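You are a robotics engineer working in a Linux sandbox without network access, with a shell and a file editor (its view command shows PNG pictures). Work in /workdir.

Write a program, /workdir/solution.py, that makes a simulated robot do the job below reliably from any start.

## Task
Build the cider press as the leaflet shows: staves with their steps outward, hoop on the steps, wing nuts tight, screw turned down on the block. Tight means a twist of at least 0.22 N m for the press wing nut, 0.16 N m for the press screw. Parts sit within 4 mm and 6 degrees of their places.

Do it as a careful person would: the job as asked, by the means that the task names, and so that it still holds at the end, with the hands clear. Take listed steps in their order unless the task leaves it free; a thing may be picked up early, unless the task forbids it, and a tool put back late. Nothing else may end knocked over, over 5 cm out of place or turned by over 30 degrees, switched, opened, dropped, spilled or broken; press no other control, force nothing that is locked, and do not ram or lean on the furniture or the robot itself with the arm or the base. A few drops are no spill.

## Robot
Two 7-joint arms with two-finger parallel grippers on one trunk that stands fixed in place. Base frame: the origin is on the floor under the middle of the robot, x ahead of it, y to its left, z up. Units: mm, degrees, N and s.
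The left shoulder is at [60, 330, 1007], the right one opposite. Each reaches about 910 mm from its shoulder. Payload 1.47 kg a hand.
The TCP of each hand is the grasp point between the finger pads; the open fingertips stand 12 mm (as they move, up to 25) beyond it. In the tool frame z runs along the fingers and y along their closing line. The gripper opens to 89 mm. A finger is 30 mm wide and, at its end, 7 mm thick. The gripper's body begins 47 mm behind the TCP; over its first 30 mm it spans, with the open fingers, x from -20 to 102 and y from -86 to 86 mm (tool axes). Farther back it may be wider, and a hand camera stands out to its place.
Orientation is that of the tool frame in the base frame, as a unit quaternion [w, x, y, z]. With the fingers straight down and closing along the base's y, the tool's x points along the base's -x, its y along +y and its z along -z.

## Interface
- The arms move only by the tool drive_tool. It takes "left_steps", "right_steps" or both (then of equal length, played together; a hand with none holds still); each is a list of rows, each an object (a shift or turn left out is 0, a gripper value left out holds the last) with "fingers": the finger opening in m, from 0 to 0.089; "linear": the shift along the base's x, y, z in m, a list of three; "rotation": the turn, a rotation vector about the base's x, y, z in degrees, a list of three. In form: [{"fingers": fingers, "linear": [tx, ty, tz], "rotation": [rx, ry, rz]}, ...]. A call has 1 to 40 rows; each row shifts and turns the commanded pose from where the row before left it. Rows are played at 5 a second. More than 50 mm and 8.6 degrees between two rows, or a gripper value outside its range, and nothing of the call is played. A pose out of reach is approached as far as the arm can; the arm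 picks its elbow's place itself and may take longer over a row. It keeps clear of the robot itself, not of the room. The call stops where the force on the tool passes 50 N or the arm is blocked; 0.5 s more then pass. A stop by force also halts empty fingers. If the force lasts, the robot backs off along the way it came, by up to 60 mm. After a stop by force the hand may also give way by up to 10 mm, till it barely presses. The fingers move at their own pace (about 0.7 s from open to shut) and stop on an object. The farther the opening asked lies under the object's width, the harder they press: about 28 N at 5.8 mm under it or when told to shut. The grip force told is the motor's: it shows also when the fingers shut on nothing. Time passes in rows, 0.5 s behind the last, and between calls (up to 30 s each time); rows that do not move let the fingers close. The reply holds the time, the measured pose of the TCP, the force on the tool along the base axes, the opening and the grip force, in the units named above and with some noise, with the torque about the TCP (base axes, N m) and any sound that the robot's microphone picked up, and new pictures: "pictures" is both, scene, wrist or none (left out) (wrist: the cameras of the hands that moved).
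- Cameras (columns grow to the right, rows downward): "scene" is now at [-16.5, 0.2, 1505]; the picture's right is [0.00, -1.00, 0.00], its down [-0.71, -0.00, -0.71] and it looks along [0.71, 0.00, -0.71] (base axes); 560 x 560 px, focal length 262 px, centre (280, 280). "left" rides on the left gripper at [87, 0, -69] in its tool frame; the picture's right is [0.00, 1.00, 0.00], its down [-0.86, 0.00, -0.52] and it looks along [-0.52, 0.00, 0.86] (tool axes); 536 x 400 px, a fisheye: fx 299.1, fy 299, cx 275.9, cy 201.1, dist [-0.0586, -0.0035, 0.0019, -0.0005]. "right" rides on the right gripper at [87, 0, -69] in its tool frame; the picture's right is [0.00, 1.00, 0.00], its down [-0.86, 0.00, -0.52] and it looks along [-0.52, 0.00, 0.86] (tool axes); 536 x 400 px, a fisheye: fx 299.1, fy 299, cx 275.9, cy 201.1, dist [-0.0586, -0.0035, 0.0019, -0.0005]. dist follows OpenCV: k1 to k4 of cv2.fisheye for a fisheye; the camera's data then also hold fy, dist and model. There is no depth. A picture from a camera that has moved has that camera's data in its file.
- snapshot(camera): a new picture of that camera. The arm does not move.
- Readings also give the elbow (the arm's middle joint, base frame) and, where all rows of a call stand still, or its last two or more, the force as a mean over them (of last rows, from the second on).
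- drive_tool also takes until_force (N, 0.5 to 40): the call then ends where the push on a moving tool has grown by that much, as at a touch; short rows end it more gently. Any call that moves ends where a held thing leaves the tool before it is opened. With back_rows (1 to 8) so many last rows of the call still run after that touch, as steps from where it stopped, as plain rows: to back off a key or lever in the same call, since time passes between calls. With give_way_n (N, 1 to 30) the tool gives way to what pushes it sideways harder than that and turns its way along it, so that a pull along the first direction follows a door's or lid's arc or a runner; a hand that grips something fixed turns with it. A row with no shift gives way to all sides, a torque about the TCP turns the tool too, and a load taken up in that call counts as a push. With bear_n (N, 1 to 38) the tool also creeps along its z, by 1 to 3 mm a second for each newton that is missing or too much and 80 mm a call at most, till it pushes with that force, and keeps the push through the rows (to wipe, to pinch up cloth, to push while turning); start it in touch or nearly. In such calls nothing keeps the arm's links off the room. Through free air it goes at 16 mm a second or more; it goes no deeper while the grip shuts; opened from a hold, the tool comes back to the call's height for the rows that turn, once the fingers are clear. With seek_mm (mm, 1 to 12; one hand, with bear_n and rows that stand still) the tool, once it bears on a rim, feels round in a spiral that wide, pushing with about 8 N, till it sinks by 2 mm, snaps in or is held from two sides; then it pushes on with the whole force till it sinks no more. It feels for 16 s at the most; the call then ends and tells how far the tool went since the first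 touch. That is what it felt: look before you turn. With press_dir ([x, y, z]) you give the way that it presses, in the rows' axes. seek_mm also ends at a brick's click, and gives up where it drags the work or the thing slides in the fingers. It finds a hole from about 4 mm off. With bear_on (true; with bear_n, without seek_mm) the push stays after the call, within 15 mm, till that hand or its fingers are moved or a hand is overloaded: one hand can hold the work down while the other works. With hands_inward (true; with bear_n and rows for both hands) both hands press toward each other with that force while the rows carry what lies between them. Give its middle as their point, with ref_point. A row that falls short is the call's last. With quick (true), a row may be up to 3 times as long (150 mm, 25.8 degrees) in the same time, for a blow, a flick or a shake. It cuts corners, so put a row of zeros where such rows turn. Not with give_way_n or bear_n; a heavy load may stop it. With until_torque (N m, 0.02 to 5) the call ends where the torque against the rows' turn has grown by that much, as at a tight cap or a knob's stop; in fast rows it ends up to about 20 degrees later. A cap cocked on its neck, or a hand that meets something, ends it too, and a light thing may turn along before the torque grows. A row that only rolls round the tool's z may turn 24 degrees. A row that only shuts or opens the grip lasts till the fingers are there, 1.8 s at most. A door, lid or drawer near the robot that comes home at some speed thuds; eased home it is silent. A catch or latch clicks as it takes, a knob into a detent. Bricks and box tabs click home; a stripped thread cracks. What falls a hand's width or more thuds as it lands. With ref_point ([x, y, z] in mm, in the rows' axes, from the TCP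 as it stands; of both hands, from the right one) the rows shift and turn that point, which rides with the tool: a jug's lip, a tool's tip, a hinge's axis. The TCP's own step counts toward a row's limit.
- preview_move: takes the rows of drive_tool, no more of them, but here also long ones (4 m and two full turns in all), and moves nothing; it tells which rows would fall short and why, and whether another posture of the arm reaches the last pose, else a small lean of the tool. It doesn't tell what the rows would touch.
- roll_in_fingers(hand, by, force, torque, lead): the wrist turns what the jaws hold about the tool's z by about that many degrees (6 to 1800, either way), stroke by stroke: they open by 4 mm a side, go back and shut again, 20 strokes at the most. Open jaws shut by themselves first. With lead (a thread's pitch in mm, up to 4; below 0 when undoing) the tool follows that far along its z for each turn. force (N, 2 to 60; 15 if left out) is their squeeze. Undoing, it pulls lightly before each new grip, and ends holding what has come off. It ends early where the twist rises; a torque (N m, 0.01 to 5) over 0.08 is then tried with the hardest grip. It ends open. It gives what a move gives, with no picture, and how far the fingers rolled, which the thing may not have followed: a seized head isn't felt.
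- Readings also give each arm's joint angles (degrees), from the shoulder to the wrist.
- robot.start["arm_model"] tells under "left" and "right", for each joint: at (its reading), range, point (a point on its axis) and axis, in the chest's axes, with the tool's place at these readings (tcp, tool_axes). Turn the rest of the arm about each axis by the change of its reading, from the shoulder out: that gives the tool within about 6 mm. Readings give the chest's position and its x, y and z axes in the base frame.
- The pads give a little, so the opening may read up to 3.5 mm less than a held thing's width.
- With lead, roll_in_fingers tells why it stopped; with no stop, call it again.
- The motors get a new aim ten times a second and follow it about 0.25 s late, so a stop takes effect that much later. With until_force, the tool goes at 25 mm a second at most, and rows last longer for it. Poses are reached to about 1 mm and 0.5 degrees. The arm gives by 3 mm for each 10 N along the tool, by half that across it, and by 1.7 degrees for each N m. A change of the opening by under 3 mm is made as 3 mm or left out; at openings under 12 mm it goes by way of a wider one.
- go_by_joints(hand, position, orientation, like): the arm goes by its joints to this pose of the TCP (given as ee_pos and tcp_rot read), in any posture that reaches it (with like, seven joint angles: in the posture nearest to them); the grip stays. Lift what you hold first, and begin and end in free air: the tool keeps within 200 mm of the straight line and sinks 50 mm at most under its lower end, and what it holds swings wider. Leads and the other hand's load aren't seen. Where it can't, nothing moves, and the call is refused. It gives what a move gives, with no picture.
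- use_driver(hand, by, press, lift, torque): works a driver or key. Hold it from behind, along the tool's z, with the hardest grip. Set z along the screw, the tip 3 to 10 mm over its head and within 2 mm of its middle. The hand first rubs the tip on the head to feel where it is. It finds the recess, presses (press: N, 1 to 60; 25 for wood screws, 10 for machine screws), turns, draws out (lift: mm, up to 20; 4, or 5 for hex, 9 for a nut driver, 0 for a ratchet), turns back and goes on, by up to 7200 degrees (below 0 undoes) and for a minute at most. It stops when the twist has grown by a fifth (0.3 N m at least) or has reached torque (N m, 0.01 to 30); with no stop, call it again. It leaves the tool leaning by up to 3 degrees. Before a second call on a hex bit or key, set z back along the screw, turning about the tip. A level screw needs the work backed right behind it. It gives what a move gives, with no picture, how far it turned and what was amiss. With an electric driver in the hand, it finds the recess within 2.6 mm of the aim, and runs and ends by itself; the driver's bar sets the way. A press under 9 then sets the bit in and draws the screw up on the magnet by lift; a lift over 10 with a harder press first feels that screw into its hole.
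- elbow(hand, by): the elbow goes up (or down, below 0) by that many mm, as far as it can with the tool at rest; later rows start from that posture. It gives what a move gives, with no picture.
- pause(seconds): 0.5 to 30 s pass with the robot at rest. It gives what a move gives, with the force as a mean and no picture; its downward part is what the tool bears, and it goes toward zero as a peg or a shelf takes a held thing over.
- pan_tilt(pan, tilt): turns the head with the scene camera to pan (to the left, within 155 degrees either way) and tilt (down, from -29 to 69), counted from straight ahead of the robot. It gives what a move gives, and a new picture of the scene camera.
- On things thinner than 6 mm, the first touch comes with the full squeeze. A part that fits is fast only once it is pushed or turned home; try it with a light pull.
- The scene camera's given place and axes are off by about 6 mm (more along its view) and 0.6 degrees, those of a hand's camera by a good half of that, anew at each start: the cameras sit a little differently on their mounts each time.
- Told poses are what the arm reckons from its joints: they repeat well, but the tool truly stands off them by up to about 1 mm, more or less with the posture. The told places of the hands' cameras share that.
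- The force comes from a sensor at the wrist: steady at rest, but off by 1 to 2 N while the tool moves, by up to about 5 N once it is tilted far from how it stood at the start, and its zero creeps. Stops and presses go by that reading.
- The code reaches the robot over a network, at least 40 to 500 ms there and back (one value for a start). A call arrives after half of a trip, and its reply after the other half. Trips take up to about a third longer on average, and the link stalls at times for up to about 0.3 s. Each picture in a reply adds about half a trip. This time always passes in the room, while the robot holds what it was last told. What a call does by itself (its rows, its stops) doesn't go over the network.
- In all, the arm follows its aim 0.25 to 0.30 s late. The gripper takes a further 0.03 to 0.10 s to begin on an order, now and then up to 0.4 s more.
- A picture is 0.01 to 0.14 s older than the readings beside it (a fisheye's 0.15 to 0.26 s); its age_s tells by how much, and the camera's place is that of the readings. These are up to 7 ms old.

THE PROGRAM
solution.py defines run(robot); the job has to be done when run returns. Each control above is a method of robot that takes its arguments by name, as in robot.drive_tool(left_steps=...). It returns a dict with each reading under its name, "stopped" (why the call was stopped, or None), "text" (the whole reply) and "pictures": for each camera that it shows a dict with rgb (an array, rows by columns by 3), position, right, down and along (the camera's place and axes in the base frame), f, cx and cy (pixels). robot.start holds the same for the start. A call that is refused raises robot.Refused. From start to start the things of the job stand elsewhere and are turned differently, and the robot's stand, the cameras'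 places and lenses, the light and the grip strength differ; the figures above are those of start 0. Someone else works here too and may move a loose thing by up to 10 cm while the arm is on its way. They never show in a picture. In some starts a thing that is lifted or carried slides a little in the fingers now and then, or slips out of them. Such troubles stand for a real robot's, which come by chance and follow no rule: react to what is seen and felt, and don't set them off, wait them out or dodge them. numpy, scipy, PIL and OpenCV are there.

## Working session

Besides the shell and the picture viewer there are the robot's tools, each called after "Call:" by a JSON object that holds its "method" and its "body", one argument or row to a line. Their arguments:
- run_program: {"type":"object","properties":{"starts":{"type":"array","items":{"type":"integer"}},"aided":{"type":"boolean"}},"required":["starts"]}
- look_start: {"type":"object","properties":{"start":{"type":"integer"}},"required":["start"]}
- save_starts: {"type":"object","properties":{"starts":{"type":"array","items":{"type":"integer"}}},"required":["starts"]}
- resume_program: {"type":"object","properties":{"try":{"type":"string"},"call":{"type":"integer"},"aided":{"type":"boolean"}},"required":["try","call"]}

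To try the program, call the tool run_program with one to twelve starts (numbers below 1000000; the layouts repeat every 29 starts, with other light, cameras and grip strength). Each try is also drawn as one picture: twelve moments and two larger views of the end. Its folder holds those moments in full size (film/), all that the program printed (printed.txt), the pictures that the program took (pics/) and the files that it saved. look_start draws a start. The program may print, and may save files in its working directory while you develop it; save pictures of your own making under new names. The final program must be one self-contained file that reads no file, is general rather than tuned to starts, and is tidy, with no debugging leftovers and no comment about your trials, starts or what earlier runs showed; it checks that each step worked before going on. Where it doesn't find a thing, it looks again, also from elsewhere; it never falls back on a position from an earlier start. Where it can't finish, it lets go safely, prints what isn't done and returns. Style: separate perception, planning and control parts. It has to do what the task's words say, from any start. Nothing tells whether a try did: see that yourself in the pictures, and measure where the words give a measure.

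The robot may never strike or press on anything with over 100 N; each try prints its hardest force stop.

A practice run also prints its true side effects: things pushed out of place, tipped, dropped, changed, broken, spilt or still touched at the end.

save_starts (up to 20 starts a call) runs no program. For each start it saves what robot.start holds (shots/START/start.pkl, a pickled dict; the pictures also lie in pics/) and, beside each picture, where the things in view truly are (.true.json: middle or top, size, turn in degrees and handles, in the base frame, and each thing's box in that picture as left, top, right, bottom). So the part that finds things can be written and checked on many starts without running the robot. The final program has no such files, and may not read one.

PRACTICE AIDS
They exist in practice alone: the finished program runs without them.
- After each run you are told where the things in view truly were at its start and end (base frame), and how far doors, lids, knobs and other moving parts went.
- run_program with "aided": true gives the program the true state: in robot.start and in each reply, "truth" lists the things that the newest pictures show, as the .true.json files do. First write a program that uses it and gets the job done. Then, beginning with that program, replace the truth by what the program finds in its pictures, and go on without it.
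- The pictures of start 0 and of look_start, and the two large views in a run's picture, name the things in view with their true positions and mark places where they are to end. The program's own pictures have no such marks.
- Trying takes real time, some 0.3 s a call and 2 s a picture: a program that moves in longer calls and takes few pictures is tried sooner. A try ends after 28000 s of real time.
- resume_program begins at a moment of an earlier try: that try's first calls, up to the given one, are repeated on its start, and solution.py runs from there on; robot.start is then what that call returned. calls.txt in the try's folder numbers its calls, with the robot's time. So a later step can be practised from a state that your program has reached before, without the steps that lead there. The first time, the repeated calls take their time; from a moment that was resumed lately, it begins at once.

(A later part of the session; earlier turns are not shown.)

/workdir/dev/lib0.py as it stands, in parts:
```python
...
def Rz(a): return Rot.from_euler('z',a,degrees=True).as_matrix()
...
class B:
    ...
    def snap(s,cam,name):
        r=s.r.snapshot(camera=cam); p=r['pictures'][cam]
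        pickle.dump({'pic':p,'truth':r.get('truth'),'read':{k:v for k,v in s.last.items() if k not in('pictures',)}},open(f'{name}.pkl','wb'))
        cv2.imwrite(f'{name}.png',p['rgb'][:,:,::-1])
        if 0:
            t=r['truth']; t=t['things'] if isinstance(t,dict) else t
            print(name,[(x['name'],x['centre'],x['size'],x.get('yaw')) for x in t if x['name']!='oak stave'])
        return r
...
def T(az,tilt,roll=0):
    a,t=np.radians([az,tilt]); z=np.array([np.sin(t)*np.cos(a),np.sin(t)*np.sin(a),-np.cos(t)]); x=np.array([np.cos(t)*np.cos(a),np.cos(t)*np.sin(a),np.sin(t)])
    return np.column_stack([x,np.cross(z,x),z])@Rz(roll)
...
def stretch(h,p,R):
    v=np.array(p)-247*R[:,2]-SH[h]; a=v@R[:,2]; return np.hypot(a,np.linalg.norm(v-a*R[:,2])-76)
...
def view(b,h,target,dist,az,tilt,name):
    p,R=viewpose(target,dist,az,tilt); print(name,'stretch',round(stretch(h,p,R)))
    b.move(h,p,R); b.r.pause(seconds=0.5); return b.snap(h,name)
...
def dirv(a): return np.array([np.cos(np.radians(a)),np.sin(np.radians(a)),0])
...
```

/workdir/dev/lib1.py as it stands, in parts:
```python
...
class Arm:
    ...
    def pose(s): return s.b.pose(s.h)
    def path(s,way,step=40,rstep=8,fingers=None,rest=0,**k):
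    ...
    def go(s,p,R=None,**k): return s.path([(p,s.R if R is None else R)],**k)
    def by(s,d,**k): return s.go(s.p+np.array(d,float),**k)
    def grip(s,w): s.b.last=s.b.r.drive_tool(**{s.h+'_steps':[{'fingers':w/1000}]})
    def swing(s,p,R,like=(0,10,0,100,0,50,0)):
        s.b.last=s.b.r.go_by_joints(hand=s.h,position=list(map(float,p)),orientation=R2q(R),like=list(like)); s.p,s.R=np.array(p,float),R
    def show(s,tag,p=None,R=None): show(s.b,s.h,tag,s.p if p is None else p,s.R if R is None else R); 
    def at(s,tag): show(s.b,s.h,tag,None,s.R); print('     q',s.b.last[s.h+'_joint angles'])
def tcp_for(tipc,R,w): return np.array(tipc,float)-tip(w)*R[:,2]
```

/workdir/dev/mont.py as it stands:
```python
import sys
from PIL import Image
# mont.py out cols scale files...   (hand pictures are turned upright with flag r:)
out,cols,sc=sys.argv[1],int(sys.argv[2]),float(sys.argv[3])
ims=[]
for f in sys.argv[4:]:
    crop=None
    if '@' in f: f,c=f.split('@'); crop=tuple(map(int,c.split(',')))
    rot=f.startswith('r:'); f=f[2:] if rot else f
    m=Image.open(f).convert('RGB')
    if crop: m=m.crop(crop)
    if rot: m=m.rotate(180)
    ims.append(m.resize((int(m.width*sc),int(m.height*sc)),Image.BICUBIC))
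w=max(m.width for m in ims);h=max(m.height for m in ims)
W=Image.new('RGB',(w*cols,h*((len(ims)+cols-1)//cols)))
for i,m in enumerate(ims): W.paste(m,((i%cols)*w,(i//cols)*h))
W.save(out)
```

Call:
{"method": "run_program", "body": {
  "starts": [1]
}}

```text
start 1: the program ran to its end; ended at 53 s after 30 calls; force stops 0; side effects: cider beam is still touched; picture: runs/006_start1/film.png
truly, at the start (base frame, mm): oak stave middle [551.0, 302.0, 806.0], turned -92.0 degrees; oak stave middle [597.0, 301.0, 806.0], turned -92.0 degrees; oak stave middle [643.0, 299.0, 806.0], turned -92.0 degrees; oak stave middle [549.0, 250.0, 806.0], turned -92.0 degrees; oak stave middle [595.0, 249.0, 806.0], turned -92.0 degrees; oak stave middle [641.0, 247.0, 806.0], turned -92.0 degrees; oak stave middle [599.0, -189.0, 806.0], turned -113.0 degrees; oak stave middle [642.0, -208.0, 806.0], turned -113.0 degrees; oak stave middle [684.0, -226.0, 806.0], turned -113.0 degrees; oak stave middle [579.0, -237.0, 806.0], turned -113.0 degrees; oak stave middle [621.0, -255.0, 806.0], turned -113.0 degrees; oak stave middle [663.0, -274.0, 806.0], turned -113.0 degrees; basket hoop middle [793.0, 288.0, 751.0], turned -92.0 degrees; pressing block middle [803.0, -237.0, 805.0], turned -86.0 degrees; crossbeam middle [558.0, 33.0, 753.0], turned -101.0 degrees; brass collar middle [582.0, 400.0, 744.0], turned -59.0 degrees
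truly, at the end (base frame, mm): oak stave middle [551.0, 302.0, 806.0], turned -92.0 degrees; oak stave middle [597.0, 301.0, 806.0], turned -92.0 degrees; oak stave middle [643.0, 299.0, 806.0], turned -92.0 degrees; oak stave middle [549.0, 250.0, 806.0], turned -92.0 degrees; oak stave middle [595.0, 249.0, 806.0], turned -92.0 degrees; oak stave middle [641.0, 247.0, 806.0], turned -92.0 degrees; oak stave middle [599.0, -189.0, 806.0], turned -113.0 degrees; oak stave middle [642.0, -208.0, 806.0], turned -113.0 degrees; oak stave middle [684.0, -226.0, 806.0], turned -113.0 degrees; oak stave middle [579.0, -237.0, 806.0], turned -113.0 degrees; oak stave middle [621.0, -255.0, 806.0], turned -113.0 degrees; oak stave middle [663.0, -274.0, 806.0], turned -113.0 degrees; basket hoop middle [793.0, 288.0, 751.0], turned -92.0 degrees; pressing block middle [736.0, 6.0, 845.0], turned -81.0 degrees; crossbeam middle [745.0, 9.0, 950.0], turned -90.0 degrees; brass collar middle [582.0, 400.0, 744.0], turned -59.0 degrees
, 0.0, 0.0], [0.0, 1.0, 0.0], [0.0, 0.0, 1.0]]
head pan, tilt: [3.9, 42.4]
block grip t 14.4 p [ 793.6 -240.8  870.1] r [-0.18 -0.02  0.11] F [-0.1, 1.2, 0.1] M [-0.1, 0.04, -0.05] w 36.0 27.5 
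     q [23.8, 42.9, -21.7, 86.9, 51.2, 24.6, -50.3]
lift t 16.0 p [ 794.1 -241.2 1019.4] r [-0.2   0.12  0.1 ] F [0.8, 1.0, -1.7] M [-0.13, 0.13, -0.07] w 36.0 28.1 
     q [28.7, 34.1, -32.2, 79.3, 39.5, 41.4, -37.1]
block down t 22.0 p [736.6   6.  920.6] r [-0.18 -0.02  0.11] F [0.5, 1.0, -0.3] M [-0.06, -0.04, -0.06] w 35.5 27.5 stopped in row 3 (right hand): the force on the tool changed by as much as was asked; the commanded pose now lies on the row's line, as far along as the tool got
    ["stopped in row 3 (right hand): the force on the tool changed by as much as was asked; the commanded pose now lies on the row's line, as far along as the tool got"]
     q [50.5, 43.1, -30.3, 83.5, 30.0, 25.0, -10.2]
over beam t 29.5 p [ 559.4   81.6 1008.6] r [-0.26 -0.08  0.04] F [2.4, -1.0, 1.0] M [0.29, 0.23, -0.27] w 88.8 0.0 
     q [-53.2, 41.5, 78.4, 105.7, 13.3, 56.5, -89.4]
at beam t 35.7 p [559.5  42.1 768.5] r [-0.26 -0.08  0.04] F [2.4, -1.1, 1.1] M [0.29, 0.24, -0.27] w 60.0 0.1 
     q [-35.1, 63.2, 57.7, 108.8, 5.0, 33.0, -101.2]
beam grip t 37.3 p [559.4  42.  768.8] r [-0.01 -0.07 -0.07] F [1.3, 0.0, 2.4] M [0.4, 0.3, -0.22] w 36.0 27.9 
     q [-35.0, 63.0, 57.7, 108.8, 5.0, 33.0, -101.0]
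lift t 38.9 p [559.4  41.6 798.1] r [-0.01 -0.07 -0.07] F [2.6, -1.1, -3.4] M [0.29, 0.25, -0.3] w 36.0 28.1 
     q [-36.6, 59.8, 60.0, 109.9, 5.8, 34.7, -99.1]
636.6803100666884
hover t 44.1 p [ 0.6   0.01 -0.2 ] r [-0.08  0.11  0.04] F [2.2, -1.2, -2.8] M [0.37, 0.24, -0.22] w 36.0 28.0 
hover t 44.1 p [ 745.6   19.  1011.3] r [-0.08  0.11  0.04] F [2.2, -1.2, -2.8] M [0.37, 0.24, -0.22] w 36.0 28.0 
     q [-9.0, 63.8, 55.9, 44.9, 1.6, 67.6, -74.7]
m3 stretch 332
right to [ 560.1  -22.6 1048.1] err [0.  0.5 0.6] 0.1 [42.8, -0.4, -1.7, 134.8, -139.1, 52.1, 152.1] [0.3, 1.2, -0.7]
beam down t 52.4 p [745.   18.3 965.5] r [ 0.36  0.11 -0.14] F [4.2, -4.3, -0.3] M [1.14, 0.3, -0.61] w 36.0 28.1 stopped in row 18 (left hand): the force on the tool changed by as much as was asked; the commanded pose now lies on the row's line, as far along as the tool got
    ["stopped in row 18 (left hand): the force on the tool changed by as much as was asked; the commanded pose now lies on the row's line, as far along as the tool got"]
     q [-11.1, 65.0, 55.3, 51.5, 1.8, 62.3, -77.4]
```

```bash
cd /workdir; R=runs/006_start1; python3 dev/mont.py v/a.png 3 1.1 $R/{b0,b1,m1,m2,m3,m4}.png
```

```text
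(no output)
```

View /workdir/v/a.png

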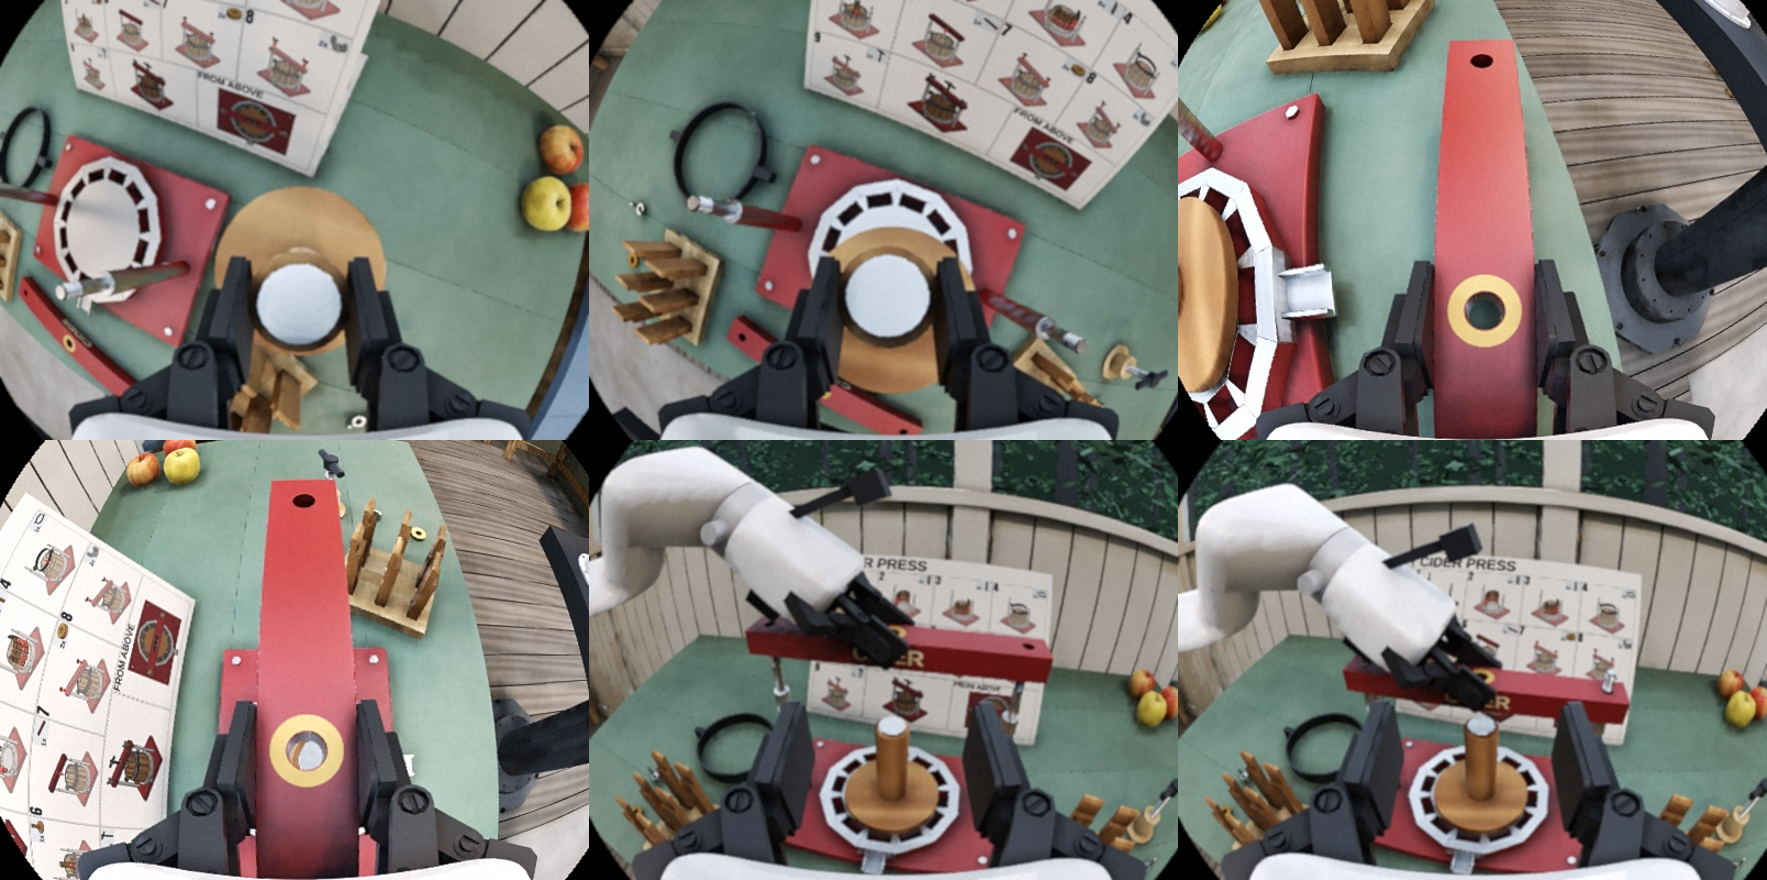

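```bash
cd /workdir; cat > dev/e5.py <<'EOF'
def run(robot):
    b=B(robot); L=Arm(b,'left'); A=Arm(b,'right'); C=np.array([745,9.8,0]); P=C+[0,-122,0]
    L.grip(60); L.at('released'); L.by([0,30,70]); L.swing([500,400,1100],T(0,20)); b.snap('right','m5')
    A.swing([540,-350,1000],T(0,15))
    R=T(-20,15); c=np.array([555.9,-346.6,740]); g=tcp_for(c+4.8*Z+1*dirv(-20),R,26)
    A.go(g+60*Z,R,fingers=42); A.go(g,step=10,until_force=4,rest=1); A.at('at collar'); A.grip(0); A.at('collar'); A.by([0,0,30]); b.snap('right','c0'); A.by([0,0,230])
    Q=Rz(38); R=Q@R; d=Q@(g-c); print(stretch('right',P+d+985*Z,R))
    A.go(P+d+992*Z,R); A.go(P+d+983*Z,rest=1); A.show('hover'); b.snap('right','c1'); A.by([0,0,-35],step=3,until_force=4); A.at('collar down'); print(A.p-d); b.snap('right','c2')
    A.grip(42); A.by([-10,0,40]); b.snap('right','c3')
    n=np.array([626,-384.1,740]); R=T(-73,15); g=tcp_for(n+4.8*Z+1*dirv(-73),R,18)
    A.go(g+250*Z,T(-30,15)); A.go(g+60*Z,R,fingers=34); A.go(g,step=10,until_force=4,rest=1); A.at('at nut'); b.snap('right','n0'); A.grip(0); A.at('nut'); A.by([0,0,30]); b.snap('right','n1'); A.by([0,0,230])
    Q=Rz(73+50); R=Q@R; d=Q@(g-n); print(stretch('right',P+d+985*Z,R))
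    A.go(P+d+995*Z,R); A.go(P+d+983*Z,rest=1); A.show('hover'); b.snap('right','n2'); A.by([0,0,-25],step=2,until_force=4); A.at('nut down'); print(A.pose()[0]-d); b.snap('right','n3')
    view(b,'left',P+975*Z,200,-35,100,'n4')
EOF
cat dev/lib0.py dev/lib1.py dev/e5.py > solution.py
```

```text
(no output)
```

Call:
{"method": "resume_program", "body": {
  "try": "006_start1",
  "call": 29
}}

```text
start 1: the program ran to its end; ended at 106 s after 35 calls; force stops 0; side effects: cider nut is still touched; picture: runs/007_start1/film.png
truly, at the start (base frame, mm): oak stave middle [551.0, 302.0, 806.0], turned -92.0 degrees; oak stave middle [597.0, 301.0, 806.0], turned -92.0 degrees; oak stave middle [643.0, 299.0, 806.0], turned -92.0 degrees; oak stave middle [549.0, 250.0, 806.0], turned -92.0 degrees; oak stave middle [595.0, 249.0, 806.0], turned -92.0 degrees; oak stave middle [641.0, 247.0, 806.0], turned -92.0 degrees; oak stave middle [599.0, -189.0, 806.0], turned -113.0 degrees; oak stave middle [642.0, -208.0, 806.0], turned -113.0 degrees; oak stave middle [684.0, -226.0, 806.0], turned -113.0 degrees; oak stave middle [579.0, -237.0, 806.0], turned -113.0 degrees; oak stave middle [621.0, -255.0, 806.0], turned -113.0 degrees; oak stave middle [663.0, -274.0, 806.0], turned -113.0 degrees; basket hoop middle [793.0, 288.0, 751.0], turned -92.0 degrees; pressing block middle [803.0, -237.0, 805.0], turned -86.0 degrees; crossbeam middle [558.0, 33.0, 753.0], turned -101.0 degrees; brass collar middle [582.0, 400.0, 744.0], turned -59.0 degrees
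truly, at the end (base frame, mm): oak stave middle [551.0, 302.0, 806.0], turned -92.0 degrees; oak stave middle [597.0, 301.0, 806.0], turned -92.0 degrees; oak stave middle [643.0, 299.0, 806.0], turned -92.0 degrees; oak stave middle [549.0, 250.0, 806.0], turned -92.0 degrees; oak stave middle [595.0, 249.0, 806.0], turned -92.0 degrees; oak stave middle [641.0, 247.0, 806.0], turned -92.0 degrees; oak stave middle [599.0, -189.0, 806.0], turned -113.0 degrees; oak stave middle [642.0, -208.0, 806.0], turned -113.0 degrees; oak stave middle [684.0, -226.0, 806.0], turned -113.0 degrees; oak stave middle [579.0, -237.0, 806.0], turned -113.0 degrees; oak stave middle [621.0, -255.0, 806.0], turned -113.0 degrees; oak stave middle [663.0, -274.0, 806.0], turned -113.0 degrees; basket hoop middle [793.0, 288.0, 751.0], turned -92.0 degrees; pressing block middle [736.0, 6.0, 845.0], turned -81.0 degrees; crossbeam middle [745.0, 9.0, 943.0], turned -90.0 degrees; brass collar middle [745.0, -112.0, 960.0], turned -85.0 degrees
released t 53.6 p [745.2  18.7 966.8] r [-0.25 -0.25  0.03] F [2.6, -1.8, 2.2] M [0.45, 0.26, -0.27] w 59.5 0.0 
     q [-11.5, 64.9, 55.6, 52.0, 2.0, 61.8, -77.8]
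at collar t 67.0 p [ 551. -344.  769.] r [-0.02 -0.05 -0.22] F [-0.1, 0.8, 0.0] M [-0.11, -0.03, -0.03] w 42.0 0.0 
     q [0.2, 18.6, -2.5, 136.0, -18.8, 11.7, 36.1]
collar t 68.2 p [ 551.  -344.1  769.1] r [-0.02 -0.05 -0.22] F [-0.2, 0.9, 0.1] M [-0.14, -0.03, -0.04] w 25.2 27.2 
     q [0.2, 18.6, -2.5, 136.0, -18.9, 11.7, 36.1]
618.6801620871299
hover t 74.5 p [ 0.09  0.19 -0.  ] r [-0.23 -0.28 -0.05] F [0.2, 0.9, -0.3] M [-0.13, 0.03, -0.04] w 25.2 27.2 
collar down t 77.7 p [ 740.  -113.2  985.2] r [-0.23 -0.28 -0.05] F [-0.2, 0.9, 0.9] M [-0.15, -0.02, -0.05] w 25.2 27.9 stopped in row 12 (right hand): the force on the tool changed by as much as was asked; the commanded pose now lies on the row's line, as far along as the tool got
    ["stopped in row 12 (right hand): the force on the tool changed by as much as was asked; the commanded pose now lies on the row's line, as far along as the tool got"]
     q [10.8, 39.3, 11.5, 63.7, -8.8, 62.6, 3.8]
[ 745.  -112.2  956.3]
at nut t 90.1 p [ 625.1 -378.3  769. ] r [ 0.08 -0.21  0.01] F [0.1, 0.5, 0.2] M [-0.06, 0.0, -0.02] w 34.1 0.0 
     q [6.9, 32.2, -8.9, 110.1, -17.1, 34.4, 86.5]
nut t 91.3 p [ 624.8 -378.2  768.6] r [ 0.08 -0.21  0.01] F [-0.7, 0.4, 0.4] M [-0.05, -0.06, 0.0] w 18.0 27.8 
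     q [7.0, 32.2, -8.9, 110.1, -17.1, 34.4, 86.5]
630.1723500774436
hover t 99.2 p [-0.87  0.41 -0.84] r [0.18 0.11 0.05] F [0.1, 0.9, -0.7] M [-0.11, 0.0, -0.04] w 18.0 28.0 
nut down t 100.5 p [ 741.4 -116.  1010.6] r [ 0.07  0.08 -0.01] F [0.4, 0.3, -0.3] M [-0.08, 0.08, 0.0] w 18.0 27.7 stopped in row 3 (right hand): the force on the tool changed by as much as was asked; the commanded pose now lies on the row's line, as far along as the tool got
    ["stopped in row 3 (right hand): the force on the tool changed by as much as was asked; the commanded pose now lies on the row's line, as far along as the tool got"]
     q [6.4, 44.3, 16.9, 51.2, -3.7, 73.0, -32.0]
[ 744.93 -111.79  981.56]
n4 stretch 455
left to [660.2 -52.8 973.4] err [0.7 1.8 1.2] 0.47 [171.4, -74.7, -120.8, 104.3, -20.7, -66.7, -47.4] [1.2, -1.6, 1.5]
```

```bash
cd /workdir; R=runs/007_start1; python3 dev/mont.py v/a.png 4 1.6 $R/{c0,c1,c2,c3,n1,n2,n3}.png@130,150,420,400 $R/n4.png@130,50,420,300; tail -4 $R/calls.txt
```

```text
61 100.6 s snapshot
62 105.1 s drive_tool
63 106.2 s pause
64 106.3 s snapshot
```

View /workdir/v/a.png

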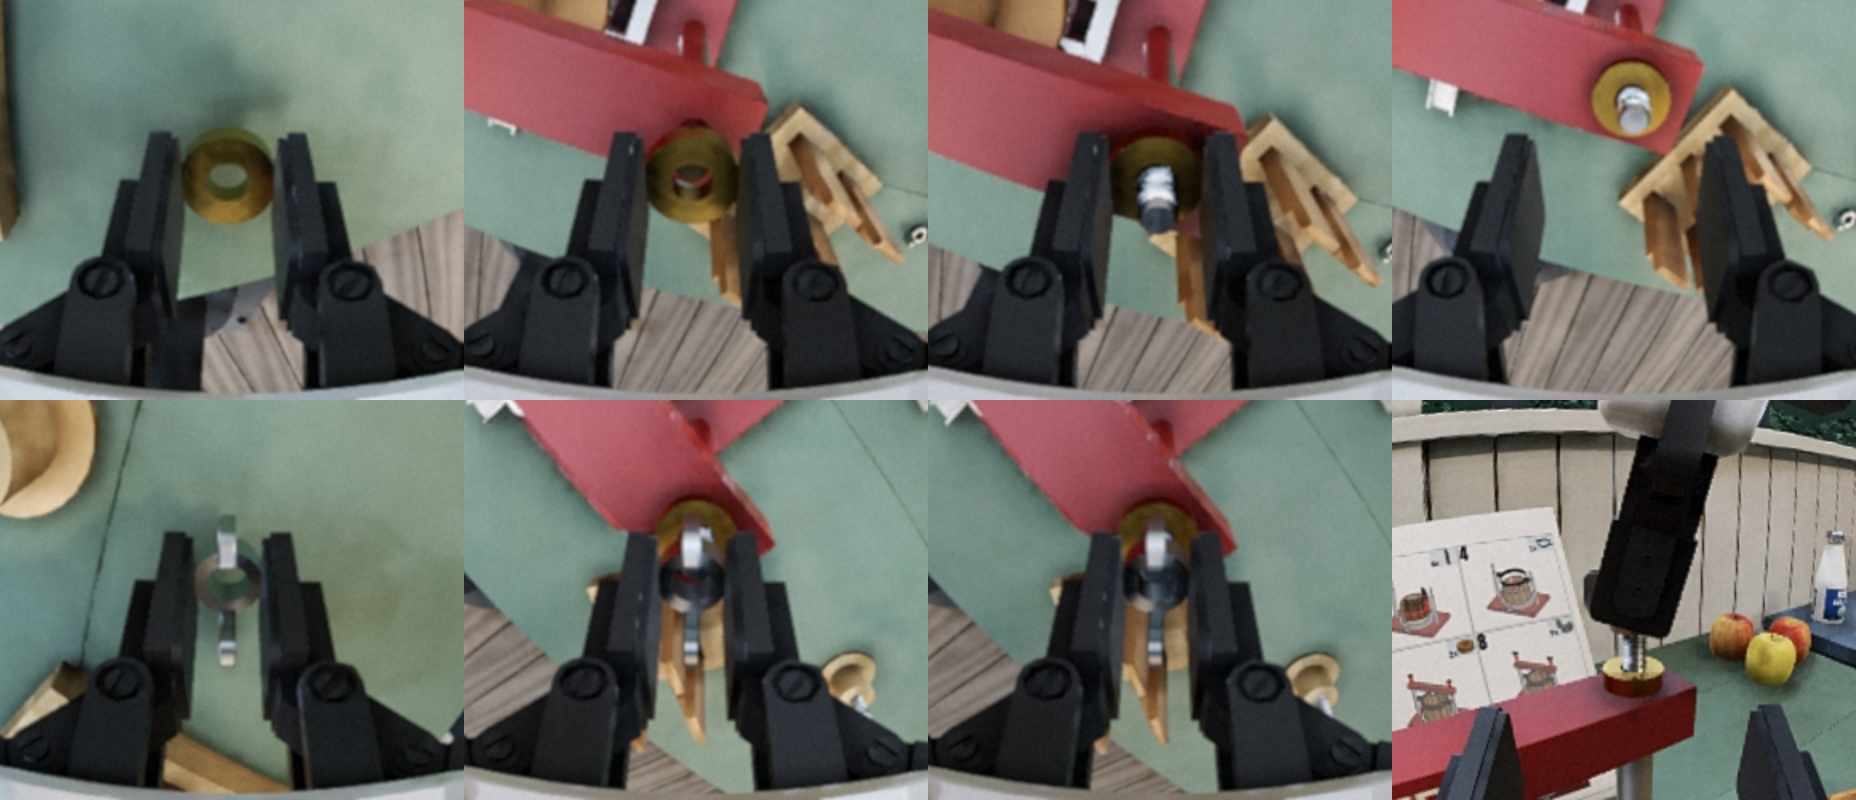

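```bash
cd /workdir; cat >> dev/lib1.py <<'EOF'
def turn(A,P,ang,dz=0,**k):
    n=int(np.ceil(abs(ang)/8)); p,R=A.p,A.R; P=np.array([P[0],P[1],0.])
    return A.path([(P+Rz(ang*i/n)@(p-P)+Z*dz*i/n,Rz(ang*i/n)@R) for i in range(1,n+1)],**k)
EOF
cat > dev/e6.py <<'EOF'
def run(robot):
    b=B(robot); L=Arm(b,'left'); A=Arm(b,'right'); C=np.array([745,9.8,0]); P=C+[0,-122,0]
    A.by([0,0,-1],rest=2); A.at('press')
    for i in range(4):
        turn(A,P,-16,0,rest=2); A.at('turn')
    b.snap('left','t0')
    A.by([0,0,3],step=1,until_force=3); A.at('pull'); A.by([0,0,-3],step=1,until_force=3); A.at('back')
    A.grip(44); A.at('open'); b.snap('left','t1'); b.snap('right','t2')
    A.by([0,0,40]); b.snap('left','t3'); b.snap('right','t4')
EOF
cat dev/lib0.py dev/lib1.py dev/e6.py > solution.py
```

```text
(no output)
```

Call:
{"method": "resume_program", "body": {
  "try": "007_start1",
  "call": 63
}}

```text
start 1: the program ran to its end; ended at 119 s after 14 calls; force stops 0; side effects: none; picture: runs/008_start1/film.png
truly, at the start (base frame, mm): oak stave middle [551.0, 302.0, 806.0], turned -92.0 degrees; oak stave middle [597.0, 301.0, 806.0], turned -92.0 degrees; oak stave middle [643.0, 299.0, 806.0], turned -92.0 degrees; oak stave middle [549.0, 250.0, 806.0], turned -92.0 degrees; oak stave middle [595.0, 249.0, 806.0], turned -92.0 degrees; oak stave middle [641.0, 247.0, 806.0], turned -92.0 degrees; oak stave middle [599.0, -189.0, 806.0], turned -113.0 degrees; oak stave middle [642.0, -208.0, 806.0], turned -113.0 degrees; oak stave middle [684.0, -226.0, 806.0], turned -113.0 degrees; oak stave middle [579.0, -237.0, 806.0], turned -113.0 degrees; oak stave middle [621.0, -255.0, 806.0], turned -113.0 degrees; oak stave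 middle [663.0, -274.0, 806.0], turned -113.0 degrees; basket hoop middle [793.0, 288.0, 751.0], turned -92.0 degrees; pressing block middle [803.0, -237.0, 805.0], turned -86.0 degrees; crossbeam middle [558.0, 33.0, 753.0], turned -101.0 degrees; brass collar middle [582.0, 400.0, 744.0], turned -59.0 degrees
truly, at the end (base frame, mm): oak stave middle [551.0, 302.0, 806.0], turned -92.0 degrees; oak stave middle [597.0, 301.0, 806.0], turned -92.0 degrees; oak stave middle [643.0, 299.0, 806.0], turned -92.0 degrees; oak stave middle [549.0, 250.0, 806.0], turned -92.0 degrees; oak stave middle [595.0, 249.0, 806.0], turned -92.0 degrees; oak stave middle [641.0, 247.0, 806.0], turned -92.0 degrees; oak stave middle [599.0, -189.0, 806.0], turned -113.0 degrees; oak stave middle [642.0, -208.0, 806.0], turned -113.0 degrees; oak stave middle [684.0, -226.0, 806.0], turned -113.0 degrees; oak stave middle [579.0, -237.0, 806.0], turned -113.0 degrees; oak stave middle [621.0, -255.0, 806.0], turned -113.0 degrees; oak stave middle [663.0, -274.0, 806.0], turned -113.0 degrees; basket hoop middle [793.0, 288.0, 751.0], turned -92.0 degrees; pressing block middle [736.0, 6.0, 845.0], turned -81.0 degrees; crossbeam middle [745.0, 9.0, 943.0], turned -90.0 degrees; brass collar middle [745.0, -112.0, 960.0], turned -85.0 degrees
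press t 107.4 p [ 741.4 -115.7 1011. ] r [0. 0. 0.] F [0.8, 0.8, 1.9] M [-0.07, 0.05, -0.01] w 18.0 27.8 
     q [6.3, 44.2, 16.9, 51.4, -3.7, 72.8, -32.0]
turn t 108.8 p [ 740.1 -115.3 1009.4] r [-0.2   0.26  0.1 ] F [-0.5, -0.5, -1.0] M [-0.17, 0.04, -0.03] w 18.0 28.5 
     q [9.1, 40.7, 12.8, 57.2, -4.5, 68.5, -15.1]
turn t 110.3 p [ 739.5 -113.8 1009.2] r [-0.39  0.28 -0.09] F [0.4, 0.4, -0.2] M [-0.13, 0.09, -0.04] w 18.0 28.0 
     q [13.0, 39.6, 8.3, 58.8, -6.1, 67.2, 2.3]
turn t 111.7 p [ 739.4 -112.3 1009.7] r [-0.28  0.17 -0.33] F [-2.3, -1.0, 0.1] M [-0.13, 0.18, -0.04] w 18.0 28.1 
     q [17.1, 40.4, 3.8, 56.9, -7.7, 68.8, 19.8]
turn t 113.1 p [ 739.6 -110.5 1009.9] r [-0.03  0.08 -0.05] F [-0.6, 0.7, 1.2] M [-0.09, 0.09, -0.04] w 18.0 28.0 
     q [20.7, 43.1, -0.3, 51.8, -8.6, 72.7, 36.2]
pull t 114.5 p [ 740.2 -110.7 1011.9] r [-0.03  0.08 -0.05] F [0.1, 0.8, -0.2] M [-0.11, 0.01, -0.04] w 18.0 28.2 
     q [20.7, 43.3, -0.3, 51.3, -8.6, 73.1, 36.1]
back t 115.8 p [ 739.6 -110.8 1010.3] r [-0.03  0.08 -0.05] F [-0.4, 1.0, 0.7] M [-0.14, 0.0, -0.05] w 18.0 28.0 
     q [20.7, 43.1, -0.3, 52.0, -8.6, 72.6, 36.1]
open t 117.0 p [ 739.6 -110.7 1009.2] r [-0.03  0.08 -0.05] F [-0.1, 0.9, 0.1] M [-0.11, -0.02, -0.05] w 43.9 0.0 
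     q [20.7, 43.0, -0.3, 52.2, -8.6, 72.4, 36.2]
```

```bash
cd /workdir; R=runs/008_start1; python3 dev/mont.py v/a.png 5 2.2 $R/{t0,t1,t3}.png@200,130,370,280 $R/t2.png@190,200,360,350 $R/t4.png@190,160,360,310; tail -4 $R/calls.txt
```

```text
74 117.3 s snapshot
75 118.2 s drive_tool
76 118.3 s snapshot
77 118.4 s snapshot
```

View /workdir/v/a.png

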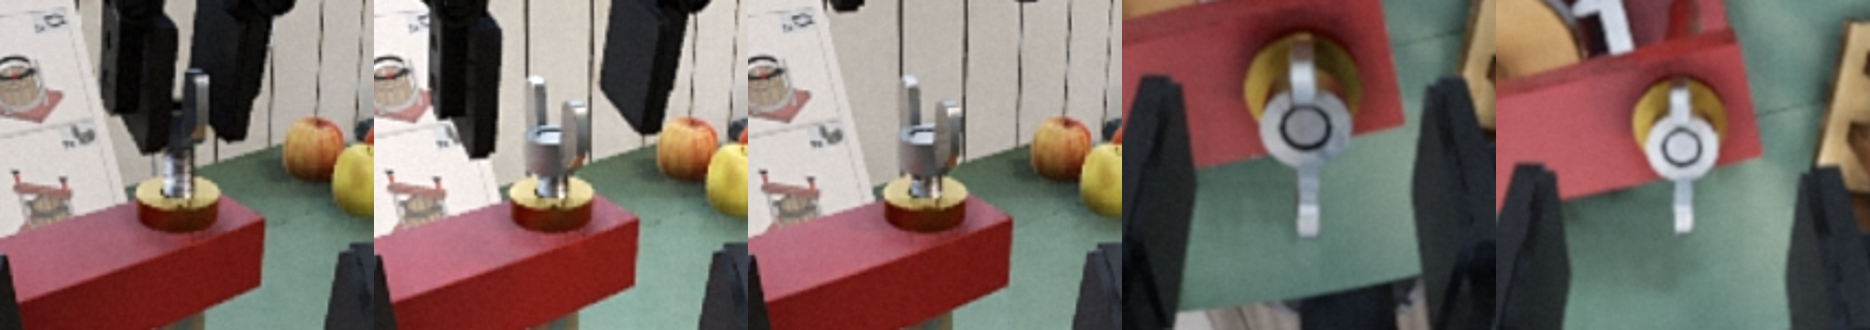

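```bash
cd /workdir; cat >> dev/lib1.py <<'EOF'
def roll(A,ang,per=22,pre=(),post=(),**k):
    n=int(np.ceil(abs(ang)/per)); z=A.R[:,2]
    rows=list(pre)+[{'rotation':list(z*ang/n)} for i in range(n)]+list(post)
    A.b.last=A.b.r.drive_tool(**{A.h+'_steps':rows},**k)
    if A.b.last['stopped']:
        rv=Rot.from_matrix(A.pose()[1]@A.R.T).as_rotvec(degrees=True)@z; ang=(rv-ang/2+180)%360-180+ang/2
    A.R=A.R@Rz(ang); return ang
EOF
cat > dev/e7.py <<'EOF'
def run(robot):
    b=B(robot); L=Arm(b,'left'); A=Arm(b,'right'); C=np.array([745,9.8,0]); P=C+[0,-122,0]
    R=T(17,15,31); zt=986
    A.go(tcp_for(P+(zt+30)*Z,R,12),R,fingers=44); A.go(tcp_for(P+zt*Z,R,12),step=10); A.grip(13); A.at('fork'); b.snap('left','u0')
    got=roll(A,69,per=12,until_torque=.15); A.at(f'roll {got}')
    for i in range(14):
        got=roll(A,-180,pre=[{'fingers':.044}]); zt-=.6; A.go(tcp_for(P+zt*Z,R,12)); A.grip(13); A.at('fork')
        got=roll(A,180,per=15,until_torque=.15); A.at(f'roll {got}')
        if i%2==0 or got<170: b.snap('left',f'u{i+1}')
        if got<170: break
EOF
cat dev/lib0.py dev/lib1.py dev/e7.py > solution.py
```

```text
(no output)
```

Call:
{"method": "resume_program", "body": {
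  "try": "008_start1",
  "call": 75
}}

```text
start 1: the program ran to its end; ended at 223 s after 60 calls; force stops 0; side effects: none; picture: runs/009_start1/film.png
truly, at the start (base frame, mm): oak stave middle [551.0, 302.0, 806.0], turned -92.0 degrees; oak stave middle [597.0, 301.0, 806.0], turned -92.0 degrees; oak stave middle [643.0, 299.0, 806.0], turned -92.0 degrees; oak stave middle [549.0, 250.0, 806.0], turned -92.0 degrees; oak stave middle [595.0, 249.0, 806.0], turned -92.0 degrees; oak stave middle [641.0, 247.0, 806.0], turned -92.0 degrees; oak stave middle [599.0, -189.0, 806.0], turned -113.0 degrees; oak stave middle [642.0, -208.0, 806.0], turned -113.0 degrees; oak stave middle [684.0, -226.0, 806.0], turned -113.0 degrees; oak stave middle [579.0, -237.0, 806.0], turned -113.0 degrees; oak stave middle [621.0, -255.0, 806.0], turned -113.0 degrees; oak stave middle [663.0, -274.0, 806.0], turned -113.0 degrees; basket hoop middle [793.0, 288.0, 751.0], turned -92.0 degrees; pressing block middle [803.0, -237.0, 805.0], turned -86.0 degrees; crossbeam middle [558.0, 33.0, 753.0], turned -101.0 degrees; brass collar middle [582.0, 400.0, 744.0], turned -59.0 degrees
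truly, at the end (base frame, mm): oak stave middle [551.0, 302.0, 806.0], turned -92.0 degrees; oak stave middle [597.0, 301.0, 806.0], turned -92.0 degrees; oak stave middle [643.0, 299.0, 806.0], turned -92.0 degrees; oak stave middle [595.0, 249.0, 806.0], turned -92.0 degrees; oak stave middle [641.0, 247.0, 806.0], turned -92.0 degrees; oak stave middle [599.0, -189.0, 806.0], turned -113.0 degrees; oak stave middle [642.0, -208.0, 806.0], turned -113.0 degrees; oak stave middle [684.0, -226.0, 806.0], turned -113.0 degrees; oak stave middle [579.0, -237.0, 806.0], turned -113.0 degrees; oak stave middle [621.0, -255.0, 806.0], turned -113.0 degrees; oak stave middle [663.0, -274.0, 806.0], turned -113.0 degrees; basket hoop middle [793.0, 288.0, 751.0], turned -92.0 degrees; pressing block middle [736.0, 6.0, 845.0], turned -81.0 degrees; crossbeam middle [745.0, 9.0, 943.0], turned -90.0 degrees; brass collar middle [745.0, -112.0, 960.0], turned -85.0 degrees; press wing nut middle [745.0, -112.0, 976.0], turned -36.0 degrees
-0.3  -0.08] F [1.4, 0.7, 0.0] M [-0.11, -0.02, -0.02] w 12.7 0.9 
     q [6.2, 39.8, 19.9, 60.5, -14.9, 66.5, -72.7]
roll 180 t 173.9 p [ 738.3 -113.9 1008.3] r [ 0.43 -0.   -0.24] F [2.3, 1.5, 0.2] M [-0.04, -0.07, 0.02] w 12.7 1.4 
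     q [23.1, 38.9, -9.4, 60.3, 7.0, 66.2, 97.8]
fork t 178.9 p [ 738.7 -113.6 1007.4] r [-0.47 -0.15 -0.11] F [1.1, 0.7, 0.1] M [-0.08, 0.03, -0.03] w 13.2 0.6 
     q [7.0, 40.0, 19.1, 59.8, -14.7, 67.1, -72.8]
roll 180 t 181.9 p [ 738.1 -113.6 1008. ] r [ 0.4   0.15 -0.08] F [1.4, 1.7, 0.8] M [-0.06, -0.08, 0.01] w 13.2 0.6 
     q [23.4, 39.1, -9.9, 60.0, 7.4, 66.4, 97.5]
fork t 187.1 p [ 738.3 -114.3 1006.8] r [-0.38 -0.39 -0.11] F [1.2, 0.7, 0.2] M [-0.1, -0.03, -0.02] w 13.7 0.3 
     q [7.0, 39.6, 18.7, 60.6, -14.3, 66.5, -72.8]
roll 180 t 190.1 p [ 738.9 -113.5 1007.5] r [ 0.66  0.08 -0.12] F [1.8, 2.1, 1.5] M [-0.09, -0.06, 0.01] w 13.7 1.3 
     q [23.5, 39.2, -10.3, 60.0, 7.9, 66.2, 97.3]
fork t 195.4 p [ 738.6 -114.3 1006.1] r [-0.44 -0.31 -0.28] F [1.9, 0.3, 0.8] M [-0.09, -0.03, -0.01] w 12.7 1.2 
     q [5.6, 40.1, 21.4, 60.3, -16.3, 66.9, -71.8]
roll 180 t 198.4 p [ 738.8 -113.5 1006.9] r [0.68 0.32 0.22] F [1.8, 1.9, 1.4] M [-0.09, 0.0, 0.01] w 13.2 0.6 
     q [22.0, 39.1, -7.8, 59.9, 6.3, 66.3, 97.7]
fork t 203.6 p [ 738.4 -114.1 1004.7] r [-0.6  -0.31 -0.38] F [1.2, 0.4, 0.0] M [-0.04, 0.0, -0.01] w 13.2 0.6 
     q [6.2, 40.0, 20.2, 60.6, -15.8, 66.5, -72.0]
roll 180 t 206.7 p [ 739.  -114.3 1006. ] r [ 0.56  0.16 -0.06] F [2.4, 2.1, 0.6] M [-0.02, 0.0, 0.03] w 13.7 1.3 
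     q [22.6, 39.0, -8.8, 60.3, 6.9, 66.0, 97.6]
fork t 212.0 p [ 738.3 -114.  1005.1] r [-0.45 -0.48 -0.12] F [1.2, 0.6, 0.0] M [-0.08, 0.03, -0.02] w 13.7 0.1 
     q [6.5, 39.6, 19.5, 61.1, -15.1, 66.0, -72.4]
roll 180 t 215.0 p [ 738.6 -114.3 1005.5] r [ 0.98  0.1  -0.08] F [1.3, 2.2, 0.9] M [-0.06, -0.02, 0.02] w 13.7 1.3 
     q [23.0, 38.9, -9.5, 60.7, 7.6, 65.7, 97.5]
fork t 220.0 p [ 738.4 -114.1 1004.4] r [-0.54 -0.4  -0.13] F [1.4, 1.3, 1.3] M [-0.13, -0.07, -0.02] w 13.2 1.3 
     q [6.9, 39.7, 19.0, 61.0, -14.7, 66.1, -72.7]
roll 137.1118434524628 t 222.8 p [ 737.4 -113.2 1003.9] r [0.2  1.17 0.14] F [0.1, 1.8, 0.4] M [-0.19, 0.09, -0.01] w 8.4 4.0 stopped in row 11 (right hand): the torque grew by the amount asked; the commanded pose is now the measured one
    ['stopped in row 11 (right hand): the torque grew by the amount asked; the commanded pose is now the measured one']
     q [19.3, 39.9, -3.0, 58.5, 2.6, 67.7, 56.6]
```

```bash
cd /workdir; R=runs/009_start1; tail -3 $R/calls.txt; ls $R/*.png; python3 dev/mont.py v/a.png 5 2.2 $R/{u0,u1,u5,u9,u12}.png@200,130,370,280
cat > dev/e8.py <<'EOF'
def run(robot):
    b=B(robot); L=Arm(b,'left'); A=Arm(b,'right'); C=np.array([745,9.8,0]); P=C+[0,-122,0]
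    A.grip(44); az=-36
    def regrip(az):
        R=T(az,16); A.go(tcp_for(P+970*Z,R,18),R,rest=1); A.grip(0); A.by([0,0,0],rest=2); A.show('grip')
    A.by([0,0,10]); A.go(tcp_for(P+990*Z,T(17,15,-20),18),T(17,15,-20)); b.snap('right','v0'); b.snap('left','v1')
    A.by([0,0,30]); b.snap('right','v2')
EOF
cat dev/lib0.py dev/lib1.py dev/e8.py > solution.py
```

```text
133 220.0 s drive_tool
134 222.8 s drive_tool
135 222.9 s snapshot
runs/009_start1/film.png
runs/009_start1/u0.png
runs/009_start1/u1.png
runs/009_start1/u11.png
runs/009_start1/u12.png
runs/009_start1/u3.png
runs/009_start1/u5.png
runs/009_start1/u7.png
runs/009_start1/u9.png
```

Call:
{"method": "resume_program", "body": {
  "try": "009_start1",
  "call": 134
}}

```text
start 1: the program ran to its end; ended at 229 s after 7 calls; force stops 0; side effects: none; picture: runs/010_start1/film.png
truly, at the start (base frame, mm): oak stave middle [551.0, 302.0, 806.0], turned -92.0 degrees; oak stave middle [597.0, 301.0, 806.0], turned -92.0 degrees; oak stave middle [643.0, 299.0, 806.0], turned -92.0 degrees; oak stave middle [549.0, 250.0, 806.0], turned -92.0 degrees; oak stave middle [595.0, 249.0, 806.0], turned -92.0 degrees; oak stave middle [641.0, 247.0, 806.0], turned -92.0 degrees; oak stave middle [599.0, -189.0, 806.0], turned -113.0 degrees; oak stave middle [642.0, -208.0, 806.0], turned -113.0 degrees; oak stave middle [684.0, -226.0, 806.0], turned -113.0 degrees; oak stave middle [579.0, -237.0, 806.0], turned -113.0 degrees; oak stave middle [621.0, -255.0, 806.0], turned -113.0 degrees; oak stave middle [663.0, -274.0, 806.0], turned -113.0 degrees; basket hoop middle [793.0, 288.0, 751.0], turned -92.0 degrees; pressing block middle [803.0, -237.0, 805.0], turned -86.0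 degrees; crossbeam middle [558.0, 33.0, 753.0], turned -101.0 degrees; brass collar middle [582.0, 400.0, 744.0], turned -59.0 degrees
truly, at the end (base frame, mm): oak stave middle [551.0, 302.0, 806.0], turned -92.0 degrees; oak stave middle [597.0, 301.0, 806.0], turned -92.0 degrees; oak stave middle [643.0, 299.0, 806.0], turned -92.0 degrees; oak stave middle [549.0, 250.0, 806.0], turned -92.0 degrees; oak stave middle [595.0, 249.0, 806.0], turned -92.0 degrees; oak stave middle [641.0, 247.0, 806.0], turned -92.0 degrees; oak stave middle [599.0, -189.0, 806.0], turned -113.0 degrees; oak stave middle [642.0, -208.0, 806.0], turned -113.0 degrees; oak stave middle [684.0, -226.0, 806.0], turned -113.0 degrees; oak stave middle [579.0, -237.0, 806.0], turned -113.0 degrees; oak stave middle [621.0, -255.0, 806.0], turned -113.0 degrees; oak stave middle [663.0, -274.0, 806.0], turned -113.0 degrees; basket hoop middle [793.0, 288.0, 751.0], turned -92.0 degrees; pressing block middle [736.0, 6.0, 845.0], turned -81.0 degrees; crossbeam middle [745.0, 9.0, 943.0], turned -90.0 degrees; brass collar middle [582.0, 400.0, 744.0], turned -59.0 degrees
```

```bash
cd /workdir; R=runs/009_start1; S=runs/010_start1; python3 dev/mont.py v/a.png 4 2.2 $R/{u0,u1,u5,u9,u12}.png@200,130,370,280 $S/v1.png@200,130,370,280 $S/v0.png@190,170,360,320 $S/v2.png@190,160,360,310; tail -7 $S/calls.txt
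```

```text
135 223.8 s drive_tool
136 224.6 s drive_tool
137 227.4 s drive_tool
138 227.5 s snapshot
139 227.7 s snapshot
140 228.7 s drive_tool
141 228.8 s snapshot
```

View /workdir/v/a.png

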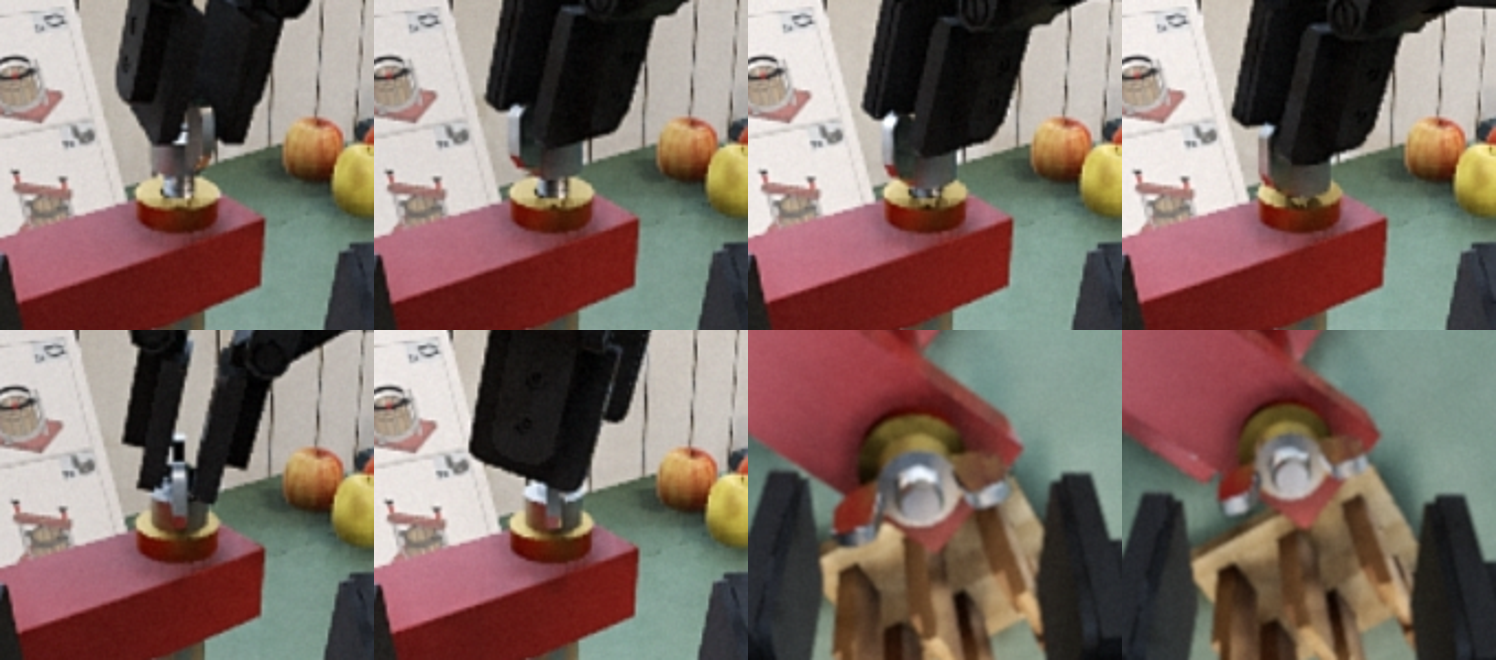

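```bash
cd /workdir; cat > dev/e8.py <<'EOF'
def run(robot):
    b=B(robot); L=Arm(b,'left'); A=Arm(b,'right'); C=np.array([745,9.8,0]); P=C+[0,-122,0]
    def rep(t):
        l=b.last; p,R=A.pose(); F=np.array(l['right_contact_force']); M=np.array(l['right_wrist_torque'])
        print(t,'az',round(np.degrees(np.arctan2(R[1,0],R[0,0])),1),'F',F,'M',M,'axial',round(M[2]+np.cross(p-P,F)[2]/1000,3),l['right_grip_width'],l['right_grasp_force'],[x for x in l['text'].split('\n') if not x.startswith(('left','right','time','chest','head'))])
    roll(A,-8,post=[{},{}]); rep('back')
    for i in range(24):
        roll(A,3,post=[{},{}]); rep(i*3-5)
    b.snap('left','w0'); A.grip(44); A.by([0,0,30]); b.snap('right','w1')
EOF
cat dev/lib0.py dev/lib1.py dev/e8.py > solution.py
```

```text
(no output)
```

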